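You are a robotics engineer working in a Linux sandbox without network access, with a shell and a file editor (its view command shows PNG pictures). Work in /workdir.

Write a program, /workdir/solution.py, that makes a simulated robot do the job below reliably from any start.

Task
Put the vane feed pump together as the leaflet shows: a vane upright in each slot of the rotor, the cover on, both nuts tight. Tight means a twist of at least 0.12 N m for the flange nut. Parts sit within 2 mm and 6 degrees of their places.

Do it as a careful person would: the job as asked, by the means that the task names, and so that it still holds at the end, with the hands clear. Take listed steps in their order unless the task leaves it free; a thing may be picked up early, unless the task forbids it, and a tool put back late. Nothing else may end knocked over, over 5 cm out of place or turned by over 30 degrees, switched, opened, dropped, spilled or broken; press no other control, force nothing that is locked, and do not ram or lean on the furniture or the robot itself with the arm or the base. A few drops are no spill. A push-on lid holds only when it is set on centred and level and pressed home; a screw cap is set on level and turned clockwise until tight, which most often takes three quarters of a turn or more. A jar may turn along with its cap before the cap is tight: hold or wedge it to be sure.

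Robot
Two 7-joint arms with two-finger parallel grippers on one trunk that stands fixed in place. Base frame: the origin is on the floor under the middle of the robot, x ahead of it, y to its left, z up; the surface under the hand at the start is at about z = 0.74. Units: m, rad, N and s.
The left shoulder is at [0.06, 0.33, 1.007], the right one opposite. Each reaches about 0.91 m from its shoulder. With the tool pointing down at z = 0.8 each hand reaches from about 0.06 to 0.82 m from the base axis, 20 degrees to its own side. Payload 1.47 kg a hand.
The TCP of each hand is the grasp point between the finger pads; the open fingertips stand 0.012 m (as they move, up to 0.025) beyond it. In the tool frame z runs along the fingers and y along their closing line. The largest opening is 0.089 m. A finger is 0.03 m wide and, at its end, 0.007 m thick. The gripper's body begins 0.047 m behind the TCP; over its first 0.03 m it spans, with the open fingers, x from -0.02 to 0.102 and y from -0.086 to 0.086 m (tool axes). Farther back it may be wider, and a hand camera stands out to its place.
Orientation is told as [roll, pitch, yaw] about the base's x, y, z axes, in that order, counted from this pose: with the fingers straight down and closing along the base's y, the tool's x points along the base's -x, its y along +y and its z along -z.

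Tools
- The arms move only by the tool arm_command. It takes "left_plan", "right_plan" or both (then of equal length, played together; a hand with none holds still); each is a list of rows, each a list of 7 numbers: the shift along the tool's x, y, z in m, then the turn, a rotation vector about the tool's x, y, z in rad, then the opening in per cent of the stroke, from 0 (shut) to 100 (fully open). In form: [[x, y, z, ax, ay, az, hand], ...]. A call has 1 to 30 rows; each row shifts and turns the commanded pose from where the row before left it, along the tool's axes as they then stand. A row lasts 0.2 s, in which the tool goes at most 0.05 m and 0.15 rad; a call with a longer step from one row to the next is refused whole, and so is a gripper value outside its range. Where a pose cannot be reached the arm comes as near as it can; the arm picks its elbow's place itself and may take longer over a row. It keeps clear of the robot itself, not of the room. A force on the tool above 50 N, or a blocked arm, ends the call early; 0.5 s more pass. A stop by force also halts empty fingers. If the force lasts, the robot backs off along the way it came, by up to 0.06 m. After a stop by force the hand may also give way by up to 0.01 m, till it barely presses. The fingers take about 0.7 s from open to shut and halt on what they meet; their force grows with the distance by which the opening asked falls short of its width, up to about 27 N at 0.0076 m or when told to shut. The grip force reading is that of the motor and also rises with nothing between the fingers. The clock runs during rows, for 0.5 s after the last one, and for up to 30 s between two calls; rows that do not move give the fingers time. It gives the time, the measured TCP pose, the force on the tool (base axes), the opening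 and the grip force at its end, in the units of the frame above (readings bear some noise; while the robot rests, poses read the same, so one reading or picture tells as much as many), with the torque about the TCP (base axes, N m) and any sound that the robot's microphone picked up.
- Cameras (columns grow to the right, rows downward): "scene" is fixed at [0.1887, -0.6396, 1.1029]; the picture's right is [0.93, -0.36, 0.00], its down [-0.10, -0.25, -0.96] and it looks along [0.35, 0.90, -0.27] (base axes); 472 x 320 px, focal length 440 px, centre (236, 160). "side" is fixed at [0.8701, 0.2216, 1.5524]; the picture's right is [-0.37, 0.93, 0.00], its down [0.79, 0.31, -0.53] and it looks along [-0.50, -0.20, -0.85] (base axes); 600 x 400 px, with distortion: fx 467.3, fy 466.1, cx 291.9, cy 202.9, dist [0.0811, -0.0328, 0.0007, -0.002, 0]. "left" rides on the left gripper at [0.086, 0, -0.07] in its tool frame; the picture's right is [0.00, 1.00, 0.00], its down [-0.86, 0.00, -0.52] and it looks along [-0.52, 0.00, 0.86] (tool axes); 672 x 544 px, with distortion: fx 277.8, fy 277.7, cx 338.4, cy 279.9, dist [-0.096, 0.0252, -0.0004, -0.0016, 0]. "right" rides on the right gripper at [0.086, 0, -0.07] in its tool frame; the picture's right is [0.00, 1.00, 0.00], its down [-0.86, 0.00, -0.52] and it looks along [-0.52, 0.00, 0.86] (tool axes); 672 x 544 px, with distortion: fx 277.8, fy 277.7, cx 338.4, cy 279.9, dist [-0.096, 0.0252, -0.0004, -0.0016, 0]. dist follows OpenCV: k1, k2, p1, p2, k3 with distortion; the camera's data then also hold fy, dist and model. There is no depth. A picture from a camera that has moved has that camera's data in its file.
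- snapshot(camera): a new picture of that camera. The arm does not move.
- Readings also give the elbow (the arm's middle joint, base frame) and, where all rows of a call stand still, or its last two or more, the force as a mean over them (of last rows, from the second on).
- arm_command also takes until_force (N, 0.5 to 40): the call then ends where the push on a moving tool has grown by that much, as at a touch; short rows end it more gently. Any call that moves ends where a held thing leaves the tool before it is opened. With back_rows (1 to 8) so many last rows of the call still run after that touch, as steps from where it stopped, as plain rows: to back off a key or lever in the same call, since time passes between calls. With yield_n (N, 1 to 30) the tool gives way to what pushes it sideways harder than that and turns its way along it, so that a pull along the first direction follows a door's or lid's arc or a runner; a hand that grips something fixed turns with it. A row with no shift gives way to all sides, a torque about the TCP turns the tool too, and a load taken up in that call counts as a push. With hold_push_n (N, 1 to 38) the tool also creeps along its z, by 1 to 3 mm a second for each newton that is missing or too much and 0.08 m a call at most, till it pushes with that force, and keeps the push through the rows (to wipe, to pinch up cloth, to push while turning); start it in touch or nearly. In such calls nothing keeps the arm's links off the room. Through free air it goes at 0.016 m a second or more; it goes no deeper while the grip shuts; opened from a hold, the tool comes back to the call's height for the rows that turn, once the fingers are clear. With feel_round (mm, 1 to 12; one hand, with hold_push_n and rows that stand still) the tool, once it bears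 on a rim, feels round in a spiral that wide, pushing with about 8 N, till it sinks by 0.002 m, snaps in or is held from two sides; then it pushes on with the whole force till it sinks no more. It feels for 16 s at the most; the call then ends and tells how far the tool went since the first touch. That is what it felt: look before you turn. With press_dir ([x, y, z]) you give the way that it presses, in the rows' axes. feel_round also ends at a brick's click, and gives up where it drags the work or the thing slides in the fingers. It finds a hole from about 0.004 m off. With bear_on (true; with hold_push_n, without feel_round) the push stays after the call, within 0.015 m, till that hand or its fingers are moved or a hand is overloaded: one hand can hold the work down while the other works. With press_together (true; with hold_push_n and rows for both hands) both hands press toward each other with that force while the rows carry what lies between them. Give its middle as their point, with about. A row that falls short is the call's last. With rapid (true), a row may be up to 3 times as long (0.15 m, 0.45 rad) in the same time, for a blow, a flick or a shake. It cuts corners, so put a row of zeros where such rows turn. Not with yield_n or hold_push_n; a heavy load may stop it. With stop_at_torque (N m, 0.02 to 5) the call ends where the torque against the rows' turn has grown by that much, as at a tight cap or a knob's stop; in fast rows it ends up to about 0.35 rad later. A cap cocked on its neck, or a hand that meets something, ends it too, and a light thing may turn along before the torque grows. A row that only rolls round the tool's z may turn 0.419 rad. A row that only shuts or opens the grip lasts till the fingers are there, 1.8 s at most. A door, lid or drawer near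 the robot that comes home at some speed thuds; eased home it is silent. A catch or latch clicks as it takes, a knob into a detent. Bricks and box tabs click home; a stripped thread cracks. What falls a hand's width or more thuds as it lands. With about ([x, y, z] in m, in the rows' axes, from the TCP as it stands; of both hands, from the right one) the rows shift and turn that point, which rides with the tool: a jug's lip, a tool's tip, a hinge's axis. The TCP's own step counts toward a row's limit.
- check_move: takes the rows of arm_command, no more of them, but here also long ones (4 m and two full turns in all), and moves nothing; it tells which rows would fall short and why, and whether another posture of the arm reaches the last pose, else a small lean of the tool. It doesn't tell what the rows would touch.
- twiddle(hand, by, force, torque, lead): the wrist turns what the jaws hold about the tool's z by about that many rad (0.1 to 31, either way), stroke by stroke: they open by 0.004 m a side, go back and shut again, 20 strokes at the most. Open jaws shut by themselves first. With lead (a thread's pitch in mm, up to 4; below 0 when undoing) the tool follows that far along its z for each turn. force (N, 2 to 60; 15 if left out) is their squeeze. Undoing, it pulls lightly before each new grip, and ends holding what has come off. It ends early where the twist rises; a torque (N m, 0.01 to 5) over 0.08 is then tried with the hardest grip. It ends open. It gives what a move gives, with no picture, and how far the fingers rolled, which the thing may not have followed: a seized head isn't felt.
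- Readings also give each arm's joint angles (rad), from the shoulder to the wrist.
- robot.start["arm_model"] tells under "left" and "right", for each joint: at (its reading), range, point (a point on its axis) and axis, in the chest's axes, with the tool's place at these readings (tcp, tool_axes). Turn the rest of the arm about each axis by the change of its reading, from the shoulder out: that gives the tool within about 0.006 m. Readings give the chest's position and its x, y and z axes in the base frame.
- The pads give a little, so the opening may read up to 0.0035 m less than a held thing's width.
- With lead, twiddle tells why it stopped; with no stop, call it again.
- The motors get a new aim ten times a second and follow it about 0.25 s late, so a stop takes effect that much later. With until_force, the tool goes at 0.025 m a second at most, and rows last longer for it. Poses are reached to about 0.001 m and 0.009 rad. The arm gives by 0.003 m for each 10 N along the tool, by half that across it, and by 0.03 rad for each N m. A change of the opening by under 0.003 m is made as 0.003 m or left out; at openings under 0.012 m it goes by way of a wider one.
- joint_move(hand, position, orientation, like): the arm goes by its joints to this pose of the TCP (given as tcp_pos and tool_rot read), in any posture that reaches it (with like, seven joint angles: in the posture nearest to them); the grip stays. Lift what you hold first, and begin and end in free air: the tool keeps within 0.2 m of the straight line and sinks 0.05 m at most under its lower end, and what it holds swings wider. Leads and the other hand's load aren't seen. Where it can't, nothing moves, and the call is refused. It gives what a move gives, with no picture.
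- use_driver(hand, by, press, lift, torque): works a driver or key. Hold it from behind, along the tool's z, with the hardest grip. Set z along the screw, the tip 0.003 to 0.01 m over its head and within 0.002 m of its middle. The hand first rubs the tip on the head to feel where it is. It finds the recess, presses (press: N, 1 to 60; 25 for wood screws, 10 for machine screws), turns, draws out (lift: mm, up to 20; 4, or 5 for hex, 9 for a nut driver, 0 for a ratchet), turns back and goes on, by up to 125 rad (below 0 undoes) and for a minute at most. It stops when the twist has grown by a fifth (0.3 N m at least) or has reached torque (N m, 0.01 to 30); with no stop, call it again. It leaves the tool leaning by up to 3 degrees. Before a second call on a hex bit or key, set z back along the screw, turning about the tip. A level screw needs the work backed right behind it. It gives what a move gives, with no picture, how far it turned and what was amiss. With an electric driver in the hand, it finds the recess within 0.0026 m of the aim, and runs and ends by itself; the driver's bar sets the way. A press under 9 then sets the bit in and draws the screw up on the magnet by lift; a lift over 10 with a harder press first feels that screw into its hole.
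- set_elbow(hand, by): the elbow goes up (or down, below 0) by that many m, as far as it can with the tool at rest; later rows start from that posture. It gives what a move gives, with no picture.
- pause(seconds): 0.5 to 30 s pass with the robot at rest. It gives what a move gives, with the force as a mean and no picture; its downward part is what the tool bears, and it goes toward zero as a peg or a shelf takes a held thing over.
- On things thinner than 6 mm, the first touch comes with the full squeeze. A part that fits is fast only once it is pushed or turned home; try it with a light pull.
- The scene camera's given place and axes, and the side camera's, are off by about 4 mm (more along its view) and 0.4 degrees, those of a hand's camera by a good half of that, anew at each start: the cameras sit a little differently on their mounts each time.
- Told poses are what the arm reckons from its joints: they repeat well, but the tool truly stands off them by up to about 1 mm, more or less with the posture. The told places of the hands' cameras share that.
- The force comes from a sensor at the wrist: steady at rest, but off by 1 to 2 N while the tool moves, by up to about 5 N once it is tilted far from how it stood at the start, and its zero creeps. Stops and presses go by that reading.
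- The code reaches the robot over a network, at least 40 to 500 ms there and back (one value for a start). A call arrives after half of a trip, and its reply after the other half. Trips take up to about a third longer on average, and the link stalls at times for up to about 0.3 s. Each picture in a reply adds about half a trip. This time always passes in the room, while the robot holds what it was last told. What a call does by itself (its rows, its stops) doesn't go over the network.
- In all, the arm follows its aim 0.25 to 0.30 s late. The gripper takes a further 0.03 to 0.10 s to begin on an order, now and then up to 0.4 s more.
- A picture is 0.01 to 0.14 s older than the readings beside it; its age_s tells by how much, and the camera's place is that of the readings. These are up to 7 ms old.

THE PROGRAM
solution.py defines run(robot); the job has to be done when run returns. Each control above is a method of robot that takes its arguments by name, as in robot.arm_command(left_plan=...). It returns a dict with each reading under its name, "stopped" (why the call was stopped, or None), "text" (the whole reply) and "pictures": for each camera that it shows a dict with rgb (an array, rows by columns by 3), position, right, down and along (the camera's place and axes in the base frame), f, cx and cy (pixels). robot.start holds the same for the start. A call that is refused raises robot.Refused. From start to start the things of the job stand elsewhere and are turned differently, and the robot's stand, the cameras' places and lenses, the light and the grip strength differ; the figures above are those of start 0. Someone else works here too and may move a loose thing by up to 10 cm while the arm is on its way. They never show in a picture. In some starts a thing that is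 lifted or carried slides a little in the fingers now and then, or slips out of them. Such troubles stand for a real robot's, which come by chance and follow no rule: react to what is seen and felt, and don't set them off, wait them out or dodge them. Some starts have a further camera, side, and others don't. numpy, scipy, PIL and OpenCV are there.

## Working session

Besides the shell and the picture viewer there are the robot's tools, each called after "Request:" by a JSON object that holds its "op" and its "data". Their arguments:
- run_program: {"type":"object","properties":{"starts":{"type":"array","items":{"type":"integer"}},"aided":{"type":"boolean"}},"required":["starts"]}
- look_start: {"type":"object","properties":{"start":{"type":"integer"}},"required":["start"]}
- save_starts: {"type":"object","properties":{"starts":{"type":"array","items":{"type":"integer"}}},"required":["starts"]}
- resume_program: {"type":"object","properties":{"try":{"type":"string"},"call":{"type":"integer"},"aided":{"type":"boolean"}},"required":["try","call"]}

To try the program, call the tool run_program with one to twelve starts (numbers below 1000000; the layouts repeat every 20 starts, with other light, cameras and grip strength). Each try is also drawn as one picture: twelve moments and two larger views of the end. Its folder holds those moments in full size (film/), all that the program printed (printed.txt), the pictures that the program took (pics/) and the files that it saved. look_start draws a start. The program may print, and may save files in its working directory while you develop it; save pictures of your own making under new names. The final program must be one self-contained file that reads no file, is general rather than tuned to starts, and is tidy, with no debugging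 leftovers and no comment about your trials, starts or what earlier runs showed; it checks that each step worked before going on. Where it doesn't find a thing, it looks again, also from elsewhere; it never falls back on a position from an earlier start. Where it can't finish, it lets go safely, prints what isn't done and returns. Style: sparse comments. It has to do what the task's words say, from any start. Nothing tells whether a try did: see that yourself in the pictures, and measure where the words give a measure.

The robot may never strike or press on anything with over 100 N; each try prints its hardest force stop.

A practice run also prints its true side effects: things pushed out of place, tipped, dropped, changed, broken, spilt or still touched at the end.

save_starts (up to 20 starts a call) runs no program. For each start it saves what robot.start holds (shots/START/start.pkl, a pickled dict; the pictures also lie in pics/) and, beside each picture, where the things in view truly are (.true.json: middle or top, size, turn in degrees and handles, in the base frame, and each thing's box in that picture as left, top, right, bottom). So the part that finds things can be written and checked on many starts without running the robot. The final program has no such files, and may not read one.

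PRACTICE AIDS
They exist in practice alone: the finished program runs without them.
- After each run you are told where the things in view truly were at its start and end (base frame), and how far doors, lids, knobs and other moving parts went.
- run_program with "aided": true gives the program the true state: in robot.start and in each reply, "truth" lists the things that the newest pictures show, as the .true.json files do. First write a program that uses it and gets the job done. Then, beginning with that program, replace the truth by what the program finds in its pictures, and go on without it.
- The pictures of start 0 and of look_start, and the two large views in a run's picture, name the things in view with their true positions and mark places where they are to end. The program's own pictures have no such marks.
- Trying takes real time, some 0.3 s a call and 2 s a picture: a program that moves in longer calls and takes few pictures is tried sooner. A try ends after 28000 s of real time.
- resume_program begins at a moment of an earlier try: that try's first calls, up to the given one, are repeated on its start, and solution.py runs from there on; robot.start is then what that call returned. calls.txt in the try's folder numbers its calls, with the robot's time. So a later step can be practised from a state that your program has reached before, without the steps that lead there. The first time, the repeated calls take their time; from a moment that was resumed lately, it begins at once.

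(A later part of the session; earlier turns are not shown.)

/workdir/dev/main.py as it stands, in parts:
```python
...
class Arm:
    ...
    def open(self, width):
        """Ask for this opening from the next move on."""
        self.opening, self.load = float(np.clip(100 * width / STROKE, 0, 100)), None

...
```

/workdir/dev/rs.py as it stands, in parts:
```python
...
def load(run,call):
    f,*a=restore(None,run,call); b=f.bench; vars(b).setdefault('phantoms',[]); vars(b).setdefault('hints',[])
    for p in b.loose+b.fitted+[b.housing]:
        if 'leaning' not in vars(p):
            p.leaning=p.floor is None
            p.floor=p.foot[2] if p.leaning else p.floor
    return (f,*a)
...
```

```bash
cd /workdir; sed -n 1560,1947p solution.py
```

```text
    if not choices or (part.leaning and part.shape in SMALL):
        choices.append((pinches(part), clearings(bench, part, stance(part).rot)))
    return cheapest(plan_move(bench, part, grips, targets, 4 * MM) for grips, targets in choices)


def plan_clear(bench, part):
    """Shift another loose part that is in the way of the best grip on this one."""
    def with_only(*parts):
        scene = copy.copy(bench)
        scene.loose = [part, *parts]
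        return scene

    planners = (plan_fit, plan_stand, plan_topple, plan_lay, plan_shift)
    wish = next(filter(None, (planner(with_only(), part) for planner in planners)), None)
    blockers = [other for other in bench.loose if wish and other is not part and not has_room(with_only(other), wish)]
    return cheapest(plan_shift(bench, other) for other in blockers)


def touches(part):
    """Ways to bear on the top of a part with the shut fingertips: flat, or leaning on one of their corners."""
    frame, top = stance(part), part.corners[part.corners[:, 2] > part.top - MM].mean(0)
    flat = [(side, y, 0, 0, 0, abs(y) + abs(side) / 4) for side in (0, -6, 6, -11, 11) for y in (0, -3, 3)]
    corners = [(-12.5 * a, -6 * b, -2, 0.25 * a, -0.2 * b, 3) for a in (1, -1) for b in (1, -1)]
    for spin, (side, y, depth, pitch, roll, cost) in itertools.product(spins(360, 30), flat + corners):
        facing = spin @ turn(x=roll)
        yield Grip(0, frame.rot.T @ facing, (top - part.pos) @ facing / MM + (0, y, 0), side, depth, pitch, cost=cost)


def sweeps(part, way):
    """Ways to put the shut fingertips on the floor behind a part, so as to push it this way."""
    rear = ((part.corners - part.pos) @ way).min() / MM - 12
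    for face, side in itertools.product((1, -1), (0, -7, 7, -11, 11, -14, 14)):
        facing = np.c_[np.cross(face * way, UP), face * way, UP]
        point = (0, face * rear, (part.floor - part.pos[2]) / MM)
        yield Grip(0, stance(part).rot.T @ facing, point, side, -2, cost=2 + abs(side) / 4)


def plan_drag(bench, part):
    """Drag or sweep a part a little way with the shut fingers, toward where there is more room."""
    def hindrance(way):
        path = (part.pose @ part.shape.points)[:, None] + way * np.linspace(2 * MM, 20 * MM, 10)[:, None]
        around = part.pos + way * 20 * MM + lattice(part.shape.radius + 15 * MM, 2 * MM)
        return (60 * np.mean(heights[FINE.index(path)] > path[..., 2] + 1.5 * MM)
                + 20 * np.mean(heights[FINE.index(around)] > part.top))

    heights, plans = bench.heights(but=part), []
    for way in sorted((spin[:, 0] for spin in spins(360, 20)), key=hindrance):
        if len(plans) < 3:
            plan = cheapest(plan_move(bench, part, grips, [stance(part).moved(*way * length)])
                            for grips, length in ((touches(part), 20 * MM), (sweeps(part, way), 28 * MM)))
            plans += [dataclasses.replace(plan, cost=plan.cost + hindrance(way))] if plan else []
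    return cheapest(plans)


def plan_slide(bench, vane):
    """Draw a fitted vane toward the middle of the rotor."""
    inward = unit(bench.fitted_part(ROTOR).pos - vane.pos)
    return plan_move(bench, vane, touches(vane), [vane.pose.moved(*inward * 7 * MM)])


def cheapest(plans):
    return min(filter(None, plans), key=lambda plan: plan.cost, default=None)


# ---------------------------------------------------------------- the job

# The opening with which the fingertips press on a fitted part, and the height of that face over its origin.
PRESS = {RING: (43 * MM, 9 * MM), ROTOR: (20 * MM, 9 * MM), VANE: (0.0, 9 * MM), COVER: (0.0, 36.5 * MM),
         NUT: (10 * MM, 6 * MM)}
FLUSH = 2 * MM


class Fitter:
    def __init__(self, robot):
        self.robot, self.bench = robot, Bench(robot)
        self.plan, self.tight = None, 0

    def look_for(self, arm, part):
        """Forget where the part was, and look for it from two sides of where the hand is."""
        bench, spot = self.bench, arm.pose @ (0, 0, fingertip(arm.width))
        bench.loose.remove(part)
        if arm.aim.pos[2] < TRAVEL_Z - 8 * MM:
            arm.rise()
        if arm.aim.tilt < 2:
            arm.turn_down()
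        bench.look_at(arm, spot)

    def approach(self, plan):
        """Bring the open hand over the part, measuring it on the way; True if the plan still holds."""
        bench, arm, part = self.bench, plan.arm, plan.part
        bench.use(arm)
        arm.open(STROKE)
        above = arm.upright((*part.pos[:2], max(TRAVEL_Z, part.top + 0.07)), arm.roll(plan.tool))
        arm.travel(min((above.along(x=-x * MM) for x in (50, 25, 0)), key=lambda pose: arm.effort(pose) == np.inf))
        views = [arm.look()]
        if not bench.locate(part, views):
            return False
        bench.review(views)
        if not has_room(bench, plan):
            return False
        arm.open(plan.opening)
        if not arm.travel(plan.over(18 * MM)):
            bench.mishaps.append((arm, plan.tool))
            return False
        return bench.locate(part, views + [arm.look()]) and has_room(bench, plan)

    def take(self, plan):
        """Pick the part up; True if it is in the hand."""
        arm, grip, tool = plan.arm, plan.grip, plan.tool
        if arm.move(plan.over(), step=0.01, rest=1, until_force=8):
            arm.creep(tool, force=4)
        if np.linalg.norm(arm.pose.pos - tool.pos) < (1.8 * MM if arm.halted else 3 * MM):
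            arm.grip(0)
            if arm.holds(grip.width):
                plan.held, arm.load = grip.hold.inv().moved(*(tool.inv() @ arm.pose).pos * (-1, 0, -1)), grip.width
                arm.rise(ahead=max(self.bench.housing.pos[0] - 0.12 - plan.part.pos[0], 0))
                return True
            self.bench.phantoms.append(plan.part.pos)
            arm.grip(plan.opening)
        self.bench.mishaps.append((arm, tool))
        arm.move(plan.over(), step=5 * MM)
        self.look_for(arm, plan.part)
        return False

    def set_down(self, plan):
        """Lower the part on its target till it touches, and let it go."""
        arm, tool = plan.arm, plan.target @ plan.held.inv()
        arm.travel(tool.moved(z=plan.lift + 15 * MM))
        if arm.creep(tool.moved(z=plan.lift + 3 * MM), force=4):
            arm.creep(tool.moved(z=plan.lift - 3 * MM), force=3, step=MM)
        arm.grip(arm.width + 5 * MM)
        if 2 < arm.aim.tilt < PI - 0.2:
            arm.move(arm.aim.along(z=-25 * MM), step=5 * MM)
        arm.rise()

    def shift(self, plan):
        self.set_down(plan)
        self.look_for(plan.arm, plan.part)

    def stroke(self, plan):
        """Come down on the part with the shut fingertips and draw it along."""
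        arm = plan.arm
        arm.open(0)
        if arm.move(plan.over(), step=0.01, rest=3, until_force=8):
            if not arm.creep(plan.tool.moved(z=-5 * MM), force=3, step=1.5 * MM):
                arm.rub(plan.target.pos - stance(plan.part).pos)

    def drag(self, plan):
        self.stroke(plan)
        self.bench.mishaps.append((plan.arm, plan.tool))
        self.look_for(plan.arm, plan.part)

    def put_back(self, plan):
        """Give the plan up, and set the part down in the open."""
        def cost(place):
            tool = place @ plan.held.inv()
            return plan.arm.effort(tool) + room.cost(tool, plan.grip.width, plan.opening, 5 * MM)[0]

        bench, part = self.bench, plan.part
        bench.mishaps.append((plan.arm, plan.target @ plan.held.inv()))
        if plan.arm.aim.tilt < 2:
            plan.arm.turn_down()
        room = Room(bench.heights(but=part))
        places = clearings(bench, part, np.eye(3) if part.upright else stance(part).rot)
        plan.target, plan.lift = min(places, key=cost), 0.0
        self.shift(plan)

    def stand(self, plan):
        part = plan.part
        if not plan.arm.turn_level(plan.target @ plan.held.inv()):
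            return self.put_back(plan)
        self.set_down(plan)
        part.pose = plan.target if plan.target.tilt < 2 else plan.target.turned(x=PI)
        part.floor = part.foot[2]
        plan.arm.turn_down()

    def sight(self, plan):
        """From one picture, measure the part in the hand; returns the target as this arm sees it."""
        bench, shape = self.bench, plan.part.shape
        view = plan.arm.look()
        part = find_in_hand(shape, plan.held, view, bench.fixed)
        plan.held = view.tool.inv() @ part.pose
        if shape is NUT:
            return plan.target
        change = bench.seen_change(bench.housing, Pose(), view, STANDING, part)
        if shape is VANE:
            change = bench.seen_change(bench.fitted_part(ROTOR), change, view, IN_SEAT, part)
        return change @ plan.target

    def enter(self, plan):
        """Lower the part from over its seat till it is well in; returns the seat as seen, or None."""
        arm, shape = plan.arm, plan.part.shape
        entry, bottom = ENTRY[shape], plan.lift or -1.5 * MM
        for attempt in range(5):
            target = self.sight(plan)
            tool = target @ plan.held.inv()
            arm.descend(tool.moved(z=bottom), entry + 2 * MM - bottom, force=11 if attempt else 5)
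            if attempt > 1 and arm.pose.pos[2] - tool.pos[2] > INSIDE[shape]:
                arm.feel()
            if arm.pose.pos[2] - tool.pos[2] < INSIDE[shape]:
                if shape is VANE:
                    inward = unit((self.bench.fitted_part(ROTOR).pos - plan.target.pos) * (1, 1, 0))
                    off = tool.moved(z=bottom).pos - arm.pose.pos
                    arm.creep(arm.aim.moved(*inward * (off @ inward + 1.4 * MM)).moved(z=off[2]), step=0.7 * MM)
                return target
            arm.move(Pose((*arm.aim.pos[:2], tool.pos[2] + entry + 10 * MM), arm.aim.rot), step=5 * MM, rest=2)
        return None

    def insert(self, plan):
        """Bring the part into its seat and let it slide home."""
        arm = plan.arm
        seen = arm.travel(plan.target.moved(z=ENTRY[plan.part.shape] + 10 * MM) @ plan.held.inv()) and self.enter(plan)
        if not seen:
            return self.put_back(plan)
        arm.grip(arm.width + 5 * MM)
        arm.move(arm.aim.moved(z=22 * MM), step=8 * MM)
        self.settle(arm, plan.part, plan.target, seen)

    def settle(self, arm, part, seat, seen):
        """Press on the part in its seat, which this arm sees at seen; it is fitted if it feels and looks so."""
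        shape = part.shape
        height = self.press(arm, shape, seen)
        if shape is not NUT and FLUSH < height < 5 * MM:
            height = self.press(arm, shape, seen, force=20)
        arm.rise()
        fitted = Body(shape, seat.moved(z=height if shape is NUT else 0))
        if -FLUSH < height < (INSIDE[NUT] if shape is NUT else FLUSH) and self.shows(arm, fitted):
            self.bench.loose.remove(part)
            self.bench.fitted.append(fitted)
        else:
            self.look_for(arm, part)

    def push_home(self, shape):
        """Finish the fitting of a part that lies in its seat; False if there is none."""
        bench = self.bench
        for part in bench.find(shape):
            seat = min(slides(shape, bench.seats(shape)), key=lambda seat: apart(part.pos, seat.pos))
            sunk = part.pos[2] - seat.pos[2] < INSIDE[shape]
            if sunk and apart(part.pos, seat.pos) < 2 * MM and part.pose.tilt < 0.1:
                arm, tool = bench.hand_for((*seat.pos[:2], TRAVEL_Z + 10 * MM))
                arm.travel(tool)
                self.settle(arm, part, seat, seat)
                return True
        return False

    def press(self, arm, shape, seat, force=8):
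        """Press on a fitted part with the fingertips; returns how high over its seat it stands."""
        opening, face = PRESS[shape]
        tool = Pose(seat @ (0, 0, face + fingertip(opening)), turn(*swing(arm.aim.rot[:, 2], -UP)) @ arm.aim.rot)
        arm.open(opening)
        arm.move(Pose((*tool.pos[:2], arm.aim.pos[2]), tool.rot))
        if arm.aim.pos[2] < tool.pos[2] + 5 * MM or arm.creep(tool.moved(z=3 * MM), force):
            arm.creep(tool.moved(z=-0.75 * force * MM), force, step=1.5 * MM)
        return arm.pose.pos[2] - tool.pos[2]

    def shows(self, arm, part):
        """Whether the part is to be seen in its seat, from where the hand is or from another side."""
        arm.open(STROKE)
        first = arm.roll(arm.aim)
        for roll in (first, first + math.copysign(1.2, PI - first)):
            arm.travel(arm.upright((*part.pos[:2], TRAVEL_Z + 10 * MM), roll).along(x=-25 * MM))
            view = arm.look()
            seen = refine(part.shape, part.pose, [view], self.bench.fixed, KNOWN)
            if seen.support > 0.42 and colour_misfit(seen, [view], self.bench.fixed) < 0.3:
                return True
        return False

    def choose(self, shape):
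        """The next move toward having a part of this kind in the pump: its plan and its action, or None."""
        bench, best, least = self.bench, None, np.inf
        parts = bench.find(shape)
        if not parts:
            raise Trouble(f"no {NAMES[shape]} is to be found")
        parts = [part for part in parts if part.top > HOUSING_Z] or parts
        options = [(plan_fit, self.insert, 0), (plan_stand, self.stand, 3), (plan_topple, self.shift, 3),
                   (plan_lay, self.shift, 3), (plan_shift, self.shift, 11), (plan_clear, self.shift, 18),
                   (plan_drag, self.drag, 26)]
        for planner, action, detour in options:
            plan = cheapest(planner(bench, part) for part in parts) if detour < least else None
            if plan and plan.cost + detour < least:
                best, least = (plan, action), plan.cost + detour
        return best

    def advance(self, shape):
        """Make one move with a part of this kind; parts that cannot be got at are looked for anew."""
        choice = self.choose(shape)
        if not choice:
            for part in self.bench.known(shape):
                self.bench.doubt(part)
            return
        plan, action = choice
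        self.plan = plan
        try:
            if self.approach(plan) and (action == self.drag or self.take(plan)):
                action(plan)
        except Slip:
            self.look_for(plan.arm, plan.part)

    def fit(self, shape):
        """Get one more part of this kind into the pump."""
        before, pushed = len(self.bench.fitted), False
        for _ in range(24):
            pushed = not pushed and self.push_home(shape)
            if not pushed:
                self.advance(shape)
            if len(self.bench.fitted) > before:
                return
        raise Trouble(f"the {NAMES[shape]} cannot be got into the pump")

    def align_vanes(self):
        """Slide back the vanes that stand too far out in their slots."""
        bench, middle = self.bench, self.bench.fitted_part(ROTOR).pos
        for allowed in (0.7 * MM, MM, 1.5 * MM, 2 * MM, 3 * MM):
            arm, tool = bench.hand_for((*middle[:2], TRAVEL_Z + 10 * MM))
            arm.open(STROKE)
            arm.travel(tool.along(x=-25 * MM))
            strays = [vane for vane, out in bench.measure_vanes(arm.look()).items() if out > allowed]
            if not strays:
                return
            for plan in filter(None, (plan_slide(bench, vane) for vane in strays)):
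                bench.use(plan.arm)
                if plan.arm.travel(plan.over(18 * MM)):
                    self.stroke(plan)
                plan.arm.rise()
        raise Trouble("a vane does not stay in its place")

    def tighten(self, nut):
        """Run the nut down; True if it came tight and is felt to sit on the cover."""
        bench = self.bench
        seat = Pose((*nut.pos[:2], HOUSING_Z + NUT_SEAT))
        arm, tool = bench.hand_for(seat @ (0, 0, 1.2 * MM + fingertip(14 * MM)))
        height, stop = max(nut.pos[2] - seat.pos[2], 0), ""
        arm.open(23 * MM)
        if not (arm.travel(tool.moved(z=height + 20 * MM)) and arm.descend(tool.moved(z=height), 7 * MM)):
            bench.mishaps.append((arm, tool))
            return False
        for _ in range(10):
            stop = arm.twiddle(np.clip((height + 0.6 * MM) / PITCH * 2 * PI, 3, 16))
            height = max(arm.pose.pos[2] - tool.pos[2], 0)
            arm.move(Pose(tool.moved(z=height).pos, turn(*swing(arm.aim.rot[:, 2], -UP)) @ arm.aim.rot))
            if stop:
                break
        if height > 1.5 * FLUSH:
            arm.twiddle(-PI)
        else:
            # The twist reads high in a quick stroke, so go on as far as the hardest grip can take the nut.
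            stop += arm.twiddle(5, force=60, torque=1.7 * TORQUE)
        arm.grip(23 * MM)
        arm.move(arm.aim.moved(z=16 * MM), step=8 * MM)
        height = self.press(arm, NUT, seat)
        nut.pose = seat.moved(z=height)
        arm.rise()
        return "torque" in stop and abs(height) < FLUSH

    def assemble(self):
        while self.bench.to_fit:
            if self.bench.to_fit[0] is COVER:
                self.align_vanes()
            self.fit(self.bench.to_fit[0])
        # Twice round, since each nut shifts the cover under the other.
        for _ in range(2):
            self.tight = sum(any(self.tighten(nut) for _ in range(3)) for nut in self.bench.fitted[-2:])
        if self.tight < 2:
            raise Trouble("a flange nut does not come tight")

    def undone(self):
        parts = [f"fit a {NAMES[shape]}" for shape in self.bench.to_fit]
        return ", ".join(parts + ["tighten a flange nut"] * (2 - self.tight))

    def withdraw(self):
        """Put down what is still held, and take both hands away."""
        with contextlib.suppress(Slip, self.robot.Refused):
            if self.plan and self.plan.arm.load:
                self.put_back(self.plan)
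        for arm in self.bench.arms:
            with contextlib.suppress(Slip, self.robot.Refused):
                arm.park()


def run(robot):
    fitter = Fitter(robot)
    try:
        fitter.bench.explore()
        fitter.assemble()
        print("The pump is assembled and both nuts are tight.")
    except Exception as reason:
        print(f"Stopped: {reason}. Not done: {fitter.undone()}.")
    fitter.withdraw()
```

```bash
cd /workdir; cp solution.py dev/final_v6.py; cat > solution.py <<'E'
def run(robot):
    s = robot.start
    print(s.get("stopped"))
    print(s.get("text"))
E
md5sum dev/final_v6.py; sed -n 55,80p runs/049_start122/calls.txt
```

```text
e856b407ffa761c499727020756d4b35  dev/final_v6.py
55 95.8 s arm_command
56 97.6 s arm_command
57 98.9 s arm_command
58 100.1 s arm_command
59 102.4 s arm_command
60 104.5 s arm_command
61 104.6 s snapshot
62 106.3 s arm_command
63 106.9 s arm_command
64 108.2 s arm_command
65 109.1 s arm_command
66 112.3 s arm_command
67 112.4 s snapshot
68 115.9 s arm_command
69 116.0 s snapshot
70 132.1 s arm_command
71 133.7 s arm_command
72 138.2 s arm_command
73 140.3 s arm_command
74 141.6 s arm_command
75 142.4 s arm_command
76 144.5 s arm_command
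77 144.6 s snapshot
78 147.3 s arm_command
79 147.4 s snapshot
80 149.8 s arm_command
```

Request:
{"op": "resume_program", "data": {"try": "049_start135", "call": 290}}

```text
start 135: the program ran to its end; ended at 475 s after 0 calls; force stops 1, the hardest at 50 N; side effects: none; picture: runs/050_start135/film.png
truly, at the start (base frame, m): liner ring middle [0.517, 0.104, 0.761], turned -32.0 degrees; slotted rotor middle [0.43, 0.101, 0.761], turned 83.0 degrees; bronze vane middle [0.281, 0.051, 0.749], turned -31.0 degrees; bronze vane middle [0.529, -0.03, 0.749], turned -173.0 degrees; bronze vane middle [0.284, 0.167, 0.743], turned 64.0 degrees; bronze vane middle [0.347, -0.123, 0.761], turned 68.0 degrees; feed pump cover middle [0.438, -0.174, 0.77], turned 28.0 degrees; flange nut middle [0.328, -0.074, 0.758], turned 28.0 degrees; flange nut middle [0.368, 0.139, 0.758], turned 41.0 degrees; feed pump housing middle [0.445, -0.025, 0.795], turned -90.0 degrees; short job board middle [0.41, -0.025, 0.746], turned -90.0 degrees; feed pump leaflet middle [0.731, -0.069, 0.873], turned -92.0 degrees; folded grey t-shirt middle [0.424, 0.351, 0.769], turned -89.0 degrees; brown carton left wall middle [0.41, -0.345, 0.748], turned to 2.0 degrees (shut 90.0, open 0.0); brown carton left top flap middle [0.495, -0.345, 0.748], turned to 0.0 degrees (shut 90.0, open 0.0); folded grey t-shirt middle [0.441, 0.356, 0.749], turned -91.0 degrees
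truly, at the end (base frame, m): liner ring middle [0.446, -0.025, 0.811], turned -56.0 degrees; slotted rotor middle [0.448, -0.025, 0.811], turned 0.0 degrees; bronze vane middle [0.434, -0.025, 0.811], turned 0.0 degrees; bronze vane middle [0.462, -0.025, 0.811], turned -178.0 degrees; bronze vane middle [0.448, -0.011, 0.811], turned -89.0 degrees; bronze vane middle [0.448, -0.039, 0.811], turned 88.0 degrees; feed pump cover middle [0.446, -0.024, 0.83], turned 90.0 degrees; flange nut middle [0.445, -0.068, 0.835], turned 1.0 degrees; flange nut middle [0.445, 0.018, 0.835], turned 61.0 degrees; feed pump housing middle [0.445, -0.025, 0.795], turned -90.0 degrees; short job board middle [0.41, -0.025, 0.746], turned -90.0 degrees; feed pump leaflet middle [0.731, -0.069, 0.873], turned -92.0 degrees; folded grey t-shirt middle [0.424, 0.351, 0.769], turned -89.0 degrees; brown carton left wall middle [0.41, -0.345, 0.748], turned to 2.0 degrees (shut 90.0, open 0.0); folded grey t-shirt middle [0.441, 0.356, 0.749], turned -91.0 degrees; brown carton left top flap middle [0.495, -0.345, 0.748], turned to 0.0 degrees (shut 90.0, open 0.0)
truly, parts that move: brown carton left wall turns from 90 (shut) to 0 (open) degrees: 2 at the start, 2 to 2 on the way, 2 at the end; brown carton left top flap turns from 90 (shut) to 0 (open) degrees: 0 at the start, 0 to 0 on the way, 0 at the end; brown carton left bottom flap turns from 90 (shut) to 0 (open) degrees: 0 at the start, 0 to 0 on the way, 0 at the end; brown carton front bottom flap turns from 90 (shut) to 0 (open) degrees: 0 at the start, 0 to 0 on the way, 0 at the end; brown carton front top flap turns from 90 (shut) to 0 (open) degrees: 0 at the start, 0 to 0 on the way, 0 at the end; brown carton back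 bottom flap turns from 90 (shut) to 0 (open) degrees: 0 at the start, 0 to 0 on the way, 0 at the end
None
clock: 474.9
left_tcp_pos: [0.3313, 0.3611, 1.0356]
left_tool_rot: [0.0, -0.007, -2.304]
left_wrist_force: [-0.5, -0.5, -0.8]
left_moment: [0.08, -0.07, 0.01]
left_width: 0.0888
left_finger_force: 0.1
left_joint angles: [0.265, -0.749, -0.272, 2.447, -0.182, 1.433, 0.927]
left_elbow: [-0.093, 0.386, 1.2559]
right_tcp_pos: [0.4453, -0.068, 0.862]
right_tool_rot: [-0.002, 0.0, -2.539]
right_wrist_force: [-0.4, 0.6, -0.4]
right_moment: [-0.09, -0.05, 0.0]
right_width: 0.0229
right_finger_force: 0.2
right_joint angles: [0.278, 0.136, 0.325, 2.21, -0.058, 0.805, 0.038]
right_elbow: [0.141, -0.2892, 1.291]
right joints allow a turn about the tool's z of: [2.967, -3.142]
chest position: [0.0, 0.0001, 1.0071]
chest axes: [[1.0, 0.0, 0.0], [0.0, 1.0, 0.0], [0.0, 0.0, 1.0]]
stops so far: 1, the hardest at 50 N
```

Request:
{"op": "resume_program", "data": {"try": "049_start135", "call": 176}}

```text
start 135: the program ran to its end; ended at 303 s after 0 calls; force stops 1, the hardest at 50 N; side effects: vp vane2 is still touched; picture: runs/051_start135/film.png
truly, at the start (base frame, m): liner ring middle [0.517, 0.104, 0.761], turned -32.0 degrees; slotted rotor middle [0.43, 0.101, 0.761], turned 83.0 degrees; bronze vane middle [0.281, 0.051, 0.749], turned -31.0 degrees; bronze vane middle [0.529, -0.03, 0.749], turned -173.0 degrees; bronze vane middle [0.284, 0.167, 0.743], turned 64.0 degrees; bronze vane middle [0.347, -0.123, 0.761], turned 68.0 degrees; feed pump cover middle [0.438, -0.174, 0.77], turned 28.0 degrees; flange nut middle [0.328, -0.074, 0.758], turned 28.0 degrees; flange nut middle [0.368, 0.139, 0.758], turned 41.0 degrees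; feed pump housing middle [0.445, -0.025, 0.795], turned -90.0 degrees; short job board middle [0.41, -0.025, 0.746], turned -90.0 degrees; feed pump leaflet middle [0.731, -0.069, 0.873], turned -92.0 degrees; folded grey t-shirt middle [0.424, 0.351, 0.769], turned -89.0 degrees; brown carton left wall middle [0.41, -0.345, 0.748], turned to 2.0 degrees (shut 90.0, open 0.0); brown carton left top flap middle [0.495, -0.345, 0.748], turned to 0.0 degrees (shut 90.0, open 0.0); folded grey t-shirt middle [0.441, 0.356, 0.749], turned -91.0 degrees
truly, at the end (base frame, m): liner ring middle [0.446, -0.025, 0.811], turned -56.0 degrees; slotted rotor middle [0.447, -0.025, 0.811], turned 0.0 degrees; bronze vane middle [0.434, -0.025, 0.811], turned -1.0 degrees; bronze vane middle [0.462, -0.025, 0.811], turned -179.0 degrees; bronze vane middle [0.438, -0.015, 0.843], turned -100.0 degrees; bronze vane middle [0.447, -0.041, 0.811], turned 87.0 degrees; feed pump cover middle [0.438, -0.174, 0.77], turned 28.0 degrees; flange nut middle [0.328, -0.074, 0.758], turned 28.0 degrees; flange nut middle [0.368, 0.139, 0.758], turned 41.0 degrees; feed pump housing middle [0.445, -0.025, 0.795], turned -90.0 degrees; short job board middle [0.41, -0.025, 0.746], turned -90.0 degrees; folded grey t-shirt middle [0.424, 0.351, 0.769], turned -89.0 degrees; folded grey t-shirt middle [0.441, 0.356, 0.749], turned -91.0 degrees; feed pump leaflet middle [0.731, -0.069, 0.873], turned -92.0 degrees; brown carton left wall middle [0.41, -0.345, 0.748], turned to 2.0 degrees (shut 90.0, open 0.0); brown carton left top flap middle [0.495, -0.345, 0.748], turned to 0.0 degrees (shut 90.0, open 0.0)
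truly, parts that move: brown carton left wall turns from 90 (shut) to 0 (open) degrees: 2 at the start, 2 to 2 on the way, 2 at the end; brown carton left top flap turns from 90 (shut) to 0 (open) degrees: 0 at the start, 0 to 0 on the way, 0 at the end; brown carton left bottom flap turns from 90 (shut) to 0 (open) degrees: 0 at the start, 0 to 0 on the way, 0 at the end; brown carton front bottom flap turns from 90 (shut) to 0 (open) degrees: 0 at the start, 0 to 0 on the way, 0 at the end; brown carton front top flap turns from 90 (shut) to 0 (open) degrees: 0 at the start, 0 to 0 on the way, 0 at the end; brown carton back bottom flap turns from 90 (shut) to 0 (open) degrees: 0 at the start, 0 to 0 on the way, 0 at the end
None
clock: 303.2
left_tcp_pos: [0.3313, 0.3611, 1.0356]
left_tool_rot: [0.0, -0.007, -2.304]
left_wrist_force: [-0.2, -0.3, -0.5]
left_mean force: [-0.16, -0.34, -0.25]
left_moment: [0.06, -0.03, 0.01]
left_width: 0.0888
left_finger_force: 0.1
left_joint angles: [0.269, -0.749, -0.274, 2.445, -0.183, 1.433, 0.929]
left_elbow: [-0.0929, 0.3869, 1.2561]
right_tcp_pos: [0.4155, -0.011, 0.857]
right_tool_rot: [-0.885, 1.566, 2.082]
right_wrist_force: [-0.9, 2.2, -2.0]
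right_mean force: [-0.84, 2.17, -2.22]
right_moment: [-0.05, -0.28, -0.3]
right_width: 0.0111
right_finger_force: 27.5
right_joint angles: [0.346, 0.798, 0.927, 2.386, -2.042, 2.063, 2.726]
right_elbow: [0.264, -0.2119, 1.1891]
right joints allow a turn about the tool's z of: [1.047, -5.76]
chest position: [0.0, 0.0001, 1.0071]
chest axes: [[1.0, 0.0, 0.0], [0.0, 1.0, 0.0], [0.0, 0.0, 1.0]]
stops so far: 1, the hardest at 50 N
```

Request:
{"op": "resume_program", "data": {"try": "049_start122", "call": 63}}

```text
start 122: the program ran to its end; ended at 107 s after 0 calls; force stops 0; side effects: none; picture: runs/052_start122/film.png
truly, at the start (base frame, m): liner ring middle [0.562, 0.132, 0.761], turned 123.0 degrees; slotted rotor middle [0.385, 0.063, 0.761], turned -138.0 degrees; bronze vane middle [0.372, 0.111, 0.761], turned 125.0 degrees; bronze vane middle [0.394, -0.234, 0.761], turned -134.0 degrees; bronze vane middle [0.333, 0.037, 0.749], turned -95.0 degrees; bronze vane middle [0.342, -0.025, 0.749], turned -169.0 degrees; feed pump cover middle [0.528, -0.21, 0.77], turned -177.0 degrees; flange nut middle [0.356, 0.16, 0.758], turned -3.0 degrees; flange nut middle [0.477, 0.13, 0.758], turned 52.0 degrees; feed pump housing middle [0.495, -0.025, 0.795], turned -90.0 degrees; short job board middle [0.46, -0.025, 0.746], turned -90.0 degrees; folded grey t-shirt middle [0.474, 0.351, 0.769], turned -89.0 degrees; brown carton left wall middle [0.46, -0.345, 0.748], turned to 2.0 degrees (shut 90.0, open 0.0); brown carton left bottom flap middle [0.375, -0.345, 0.748], turned to 0.0 degrees (shut 90.0, open 0.0); brown carton left top flap middle [0.545, -0.345, 0.748], turned to 0.0 degrees (shut 90.0, open 0.0); folded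 grey t-shirt middle [0.491, 0.356, 0.749], turned -91.0 degrees
truly, at the end (base frame, m): liner ring middle [0.496, -0.025, 0.811], turned 92.0 degrees; slotted rotor middle [0.498, -0.025, 0.811], turned 180.0 degrees; bronze vane middle [0.372, 0.111, 0.761], turned 125.0 degrees; bronze vane middle [0.394, -0.234, 0.761], turned -134.0 degrees; bronze vane middle [0.333, 0.037, 0.749], turned -95.0 degrees; bronze vane middle [0.342, -0.025, 0.749], turned -169.0 degrees; feed pump cover middle [0.528, -0.21, 0.77], turned -177.0 degrees; flange nut middle [0.356, 0.16, 0.758], turned -3.0 degrees; flange nut middle [0.477, 0.13, 0.758], turned 52.0 degrees; feed pump housing middle [0.495, -0.025, 0.795], turned -90.0 degrees; short job board middle [0.46, -0.025, 0.746], turned -90.0 degrees; feed pump leaflet middle [0.768, -0.048, 0.873], turned -85.0 degrees; brown carton left bottom flap middle [0.375, -0.345, 0.748], turned to 0.0 degrees (shut 90.0, open 0.0); brown carton front bottom flap middle [0.371, -0.375, 0.742], turned to 0.0 degrees (shut 90.0, open 0.0); brown carton left wall middle [0.46, -0.345, 0.748], turned to 2.0 degrees (shut 90.0, open 0.0); brown carton middle [0.46, -0.375, 0.742], turned -90.0 degrees
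truly, parts that move: brown carton left wall turns from 90 (shut) to 0 (open) degrees: 2 at the start, 2 to 2 on the way, 2 at the end; brown carton left bottom flap turns from 90 (shut) to 0 (open) degrees: 0 at the start, 0 to 0 on the way, 0 at the end; brown carton left top flap turns from 90 (shut) to 0 (open) degrees: 0 at the start, 0 to 0 on the way, 0 at the end; brown carton front bottom flap turns from 90 (shut) to 0 (open) degrees: 0 at the start, 0 to 0 on the way, 0 at the end; brown carton front top flap turns from 90 (shut) to 0 (open) degrees: 0 at the start, 0 to 0 on the way, 0 at the end; brown carton back bottom flap turns from 90 (shut) to 0 (open) degrees: 0 at the start, 0 to 0 on the way, 0 at the end
stopped in row 1 (left hand): the held thing left the tool; the commanded pose is now the measured one
clock: 106.9
left_tcp_pos: [0.4963, -0.0247, 0.8578]
left_tool_rot: [0.003, -0.026, 1.565]
left_wrist_force: [0.0, -0.1, -0.3]
left_moment: [0.01, -0.01, 0.01]
left_width: 0.0
left_finger_force: 21.2
left_joint angles: [0.942, 0.452, -0.291, 1.782, 0.133, 0.949, -0.976]
left_elbow: [0.1739, 0.1989, 1.2488]
right_tcp_pos: [0.3292, -0.36, 1.0368]
right_tool_rot: [0.0, 0.002, 2.707]
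right_wrist_force: [-0.1, 0.0, -0.1]
right_moment: [0.01, -0.01, 0.0]
right_width: 0.0887
right_finger_force: 0.0
right_joint angles: [0.503, -0.82, -0.421, 2.443, -0.305, 1.477, 0.67]
right_elbow: [-0.0889, -0.4359, 1.242]
left joints allow a turn about the tool's z of: [2.269, -4.538]
chest position: [-0.0, 0.0, 1.0069]
chest axes: [[1.0, 0.0, 0.0], [0.0, 1.0, 0.0], [0.0, 0.0, 1.0]]
stopped in row 1 (left hand): the held thing left the tool; the commanded pose is now the measured one
```

Request:
{"op": "resume_program", "data": {"try": "049_start135", "call": 84}}

```text
start 135: the program ran to its end; ended at 139 s after 0 calls; force stops 0; side effects: none; picture: runs/053_start135/film.png
truly, at the start (base frame, m): liner ring middle [0.517, 0.104, 0.761], turned -32.0 degrees; slotted rotor middle [0.43, 0.101, 0.761], turned 83.0 degrees; bronze vane middle [0.281, 0.051, 0.749], turned -31.0 degrees; bronze vane middle [0.529, -0.03, 0.749], turned -173.0 degrees; bronze vane middle [0.284, 0.167, 0.743], turned 64.0 degrees; bronze vane middle [0.347, -0.123, 0.761], turned 68.0 degrees; feed pump cover middle [0.438, -0.174, 0.77], turned 28.0 degrees; flange nut middle [0.328, -0.074, 0.758], turned 28.0 degrees; flange nut middle [0.368, 0.139, 0.758], turned 41.0 degrees; feed pump housing middle [0.445, -0.025, 0.795], turned -90.0 degrees; short job board middle [0.41, -0.025, 0.746], turned -90.0 degrees; feed pump leaflet middle [0.731, -0.069, 0.873], turned -92.0 degrees; folded grey t-shirt middle [0.424, 0.351, 0.769], turned -89.0 degrees; brown carton left wall middle [0.41, -0.345, 0.748], turned to 2.0 degrees (shut 90.0, open 0.0); brown carton left top flap middle [0.495, -0.345, 0.748], turned to 0.0 degrees (shut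 90.0, open 0.0); folded grey t-shirt middle [0.441, 0.356, 0.749], turned -91.0 degrees
truly, at the end (base frame, m): liner ring middle [0.445, -0.025, 0.811], turned -56.0 degrees; slotted rotor middle [0.448, -0.025, 0.811], turned 0.0 degrees; bronze vane middle [0.281, 0.051, 0.749], turned -31.0 degrees; bronze vane middle [0.529, -0.03, 0.749], turned -173.0 degrees; bronze vane middle [0.284, 0.167, 0.743], turned 64.0 degrees; bronze vane middle [0.348, -0.124, 0.761], turned 66.0 degrees; feed pump cover middle [0.438, -0.174, 0.77], turned 28.0 degrees; flange nut middle [0.328, -0.074, 0.758], turned 28.0 degrees; flange nut middle [0.368, 0.139, 0.758], turned 41.0 degrees; feed pump housing middle [0.445, -0.025, 0.795], turned -90.0 degrees; short job board middle [0.41, -0.025, 0.746], turned -90.0 degrees; brown carton left bottom flap middle [0.325, -0.345, 0.748], turned to 0.0 degrees (shut 90.0, open 0.0); brown carton front bottom flap middle [0.321, -0.375, 0.742], turned to 0.0 degrees (shut 90.0, open 0.0); brown carton left wall middle [0.41, -0.345, 0.748], turned to 2.0 degrees (shut 90.0, open 0.0); brown carton middle [0.41, -0.375, 0.742], turned -90.0 degrees; brown carton left top flap middle [0.495, -0.345, 0.748], turned to 0.0 degrees (shut 90.0, open 0.0)
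truly, parts that move: brown carton left wall turns from 90 (shut) to 0 (open) degrees: 2 at the start, 2 to 2 on the way, 2 at the end; brown carton left top flap turns from 90 (shut) to 0 (open) degrees: 0 at the start, 0 to 0 on the way, 0 at the end; brown carton left bottom flap turns from 90 (shut) to 0 (open) degrees: 0 at the start, 0 to 0 on the way, 0 at the end; brown carton front bottom flap turns from 90 (shut) to 0 (open) degrees: 0 at the start, 0 to 0 on the way, 0 at the end; brown carton front top flap turns from 90 (shut) to 0 (open) degrees: 0 at the start, 0 to 0 on the way, 0 at the end; brown carton back bottom flap turns from 90 (shut) to 0 (open) degrees: 0 at the start, 0 to 0 on the way, 0 at the end
None
taken
```

Request:
{"op": "resume_program", "data": {"try": "049_start135", "call": 167}}

```text
start 135: the program ran to its end; ended at 282 s after 0 calls; force stops 1, the hardest at 50 N; side effects: none; picture: runs/054_start135/film.png
truly, at the start (base frame, m): liner ring middle [0.517, 0.104, 0.761], turned -32.0 degrees; slotted rotor middle [0.43, 0.101, 0.761], turned 83.0 degrees; bronze vane middle [0.281, 0.051, 0.749], turned -31.0 degrees; bronze vane middle [0.529, -0.03, 0.749], turned -173.0 degrees; bronze vane middle [0.284, 0.167, 0.743], turned 64.0 degrees; bronze vane middle [0.347, -0.123, 0.761], turned 68.0 degrees; feed pump cover middle [0.438, -0.174, 0.77], turned 28.0 degrees; flange nut middle [0.328, -0.074, 0.758], turned 28.0 degrees; flange nut middle [0.368, 0.139, 0.758], turned 41.0 degrees; feed pump housing middle [0.445, -0.025, 0.795], turned -90.0 degrees; short job board middle [0.41, -0.025, 0.746], turned -90.0 degrees; feed pump leaflet middle [0.731, -0.069, 0.873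], turned -92.0 degrees; folded grey t-shirt middle [0.424, 0.351, 0.769], turned -89.0 degrees; brown carton left wall middle [0.41, -0.345, 0.748], turned to 2.0 degrees (shut 90.0, open 0.0); brown carton left top flap middle [0.495, -0.345, 0.748], turned to 0.0 degrees (shut 90.0, open 0.0); folded grey t-shirt middle [0.441, 0.356, 0.749], turned -91.0 degrees
truly, at the end (base frame, m): liner ring middle [0.446, -0.025, 0.811], turned -56.0 degrees; slotted rotor middle [0.448, -0.025, 0.811], turned -1.0 degrees; bronze vane middle [0.433, -0.025, 0.811], turned -1.0 degrees; bronze vane middle [0.535, -0.061, 0.743], turned -1.0 degrees; bronze vane middle [0.284, 0.167, 0.743], turned 64.0 degrees; bronze vane middle [0.447, -0.041, 0.811], turned 87.0 degrees; feed pump cover middle [0.438, -0.174, 0.77], turned 28.0 degrees; flange nut middle [0.328, -0.074, 0.758], turned 28.0 degrees; flange nut middle [0.368, 0.139, 0.758], turned 41.0 degrees; folded grey t-shirt middle [0.424, 0.351, 0.769], turned -89.0 degrees; folded grey t-shirt middle [0.441, 0.356, 0.749], turned -91.0 degrees; short job board middle [0.41, -0.025, 0.746], turned -90.0 degrees; feed pump housing middle [0.445, -0.025, 0.795], turned -90.0 degrees
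truly, parts that move: brown carton left wall turns from 90 (shut) to 0 (open) degrees: 2 at the start, 2 to 2 on the way, 2 at the end; brown carton left top flap turns from 90 (shut) to 0 (open) degrees: 0 at the start, 0 to 0 on the way, 0 at the end; brown carton left bottom flap turns from 90 (shut) to 0 (open) degrees: 0 at the start, 0 to 0 on the way, 0 at the end; brown carton front bottom flap turns from 90 (shut) to 0 (open) degrees: 0 at the start, 0 to 0 on the way, 0 at the end; brown carton back bottom flap turns from 90 (shut) to 0 (open) degrees: 0 at the start, 0 to 0 on the way, 0 at the end
None
taken
```

```bash
cd /workdir; cat > dev/sh135.py <<'E'
import glob,json,cv2,numpy as np
d='/workdir/runs/049_start135'
fs=[f for f in sorted(glob.glob(d+'/pics/*.png')) if '/000_' not in f]
calls=[l.split() for l in open(d+'/calls.txt')]
snaps=[c for c in calls if c[-1]=='snapshot']
T=[]
for f,c in zip(fs,snaps):
    if 84<=int(c[0])<=210:
        im=cv2.resize(cv2.imread(f)[60:420,128:548],(350,300),interpolation=cv2.INTER_AREA)
        p=json.load(open(f[:-3]+'json'))['position']
        cv2.putText(im,'call %s %s'%(c[0],f.split('/')[-1][:5]),(3,16),0,0.55,(0,255,255),2); T.append(im)
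        print(c[0],c[1],f.split('/')[-1],np.round(p,3))
while len(T)%5: T.append(T[0]*0)
cv2.imwrite('/workdir/dev/sh135.png',np.vstack([np.hstack(T[i:i+5]) for i in range(0,len(T),5)]))
E
python3 dev/sh135.py
```

```text
84 138.8 105_left.png [ 0.31  -0.134  0.989]
86 142.4 107_left.png [ 0.363 -0.157  0.99 ]
88 156.1 110_left.png [ 0.333 -0.158  0.961]
91 162.5 113_left.png [ 0.317 -0.201  0.89 ]
99 174.4 122_left.png [ 0.448 -0.123  0.933]
111 190.6 136_left.png [ 0.448 -0.102  0.972]
113 193.6 138_left.png [0.312 0.032 0.961]
116 200.4 142_left.png [0.348 0.01  0.878]
124 212.7 151_left.png [ 0.51  -0.027  0.934]
136 229.1 164_left.png [ 0.494 -0.027  0.971]
138 230.8 166_left.png [ 0.564 -0.026  0.961]
141 237.6 170_left.png [ 0.611 -0.022  0.876]
149 248.3 178_left.png [ 0.544 -0.027  0.936]
161 265.2 191_left.png [ 0.522 -0.028  0.97 ]
164 274.1 195_right.png [0.249 0.185 0.961]
167 281.5 198_right.png [0.195 0.211 0.868]
185 317.6 219_right.png [0.444 0.02  0.977]
187 320.1 221_right.png [0.451 0.066 0.958]
195 330.5 229_right.png [0.447 0.072 0.935]
207 346.9 242_right.png [0.446 0.05  0.972]
209 349.5 244_right.png [0.494 0.012 0.972]
```

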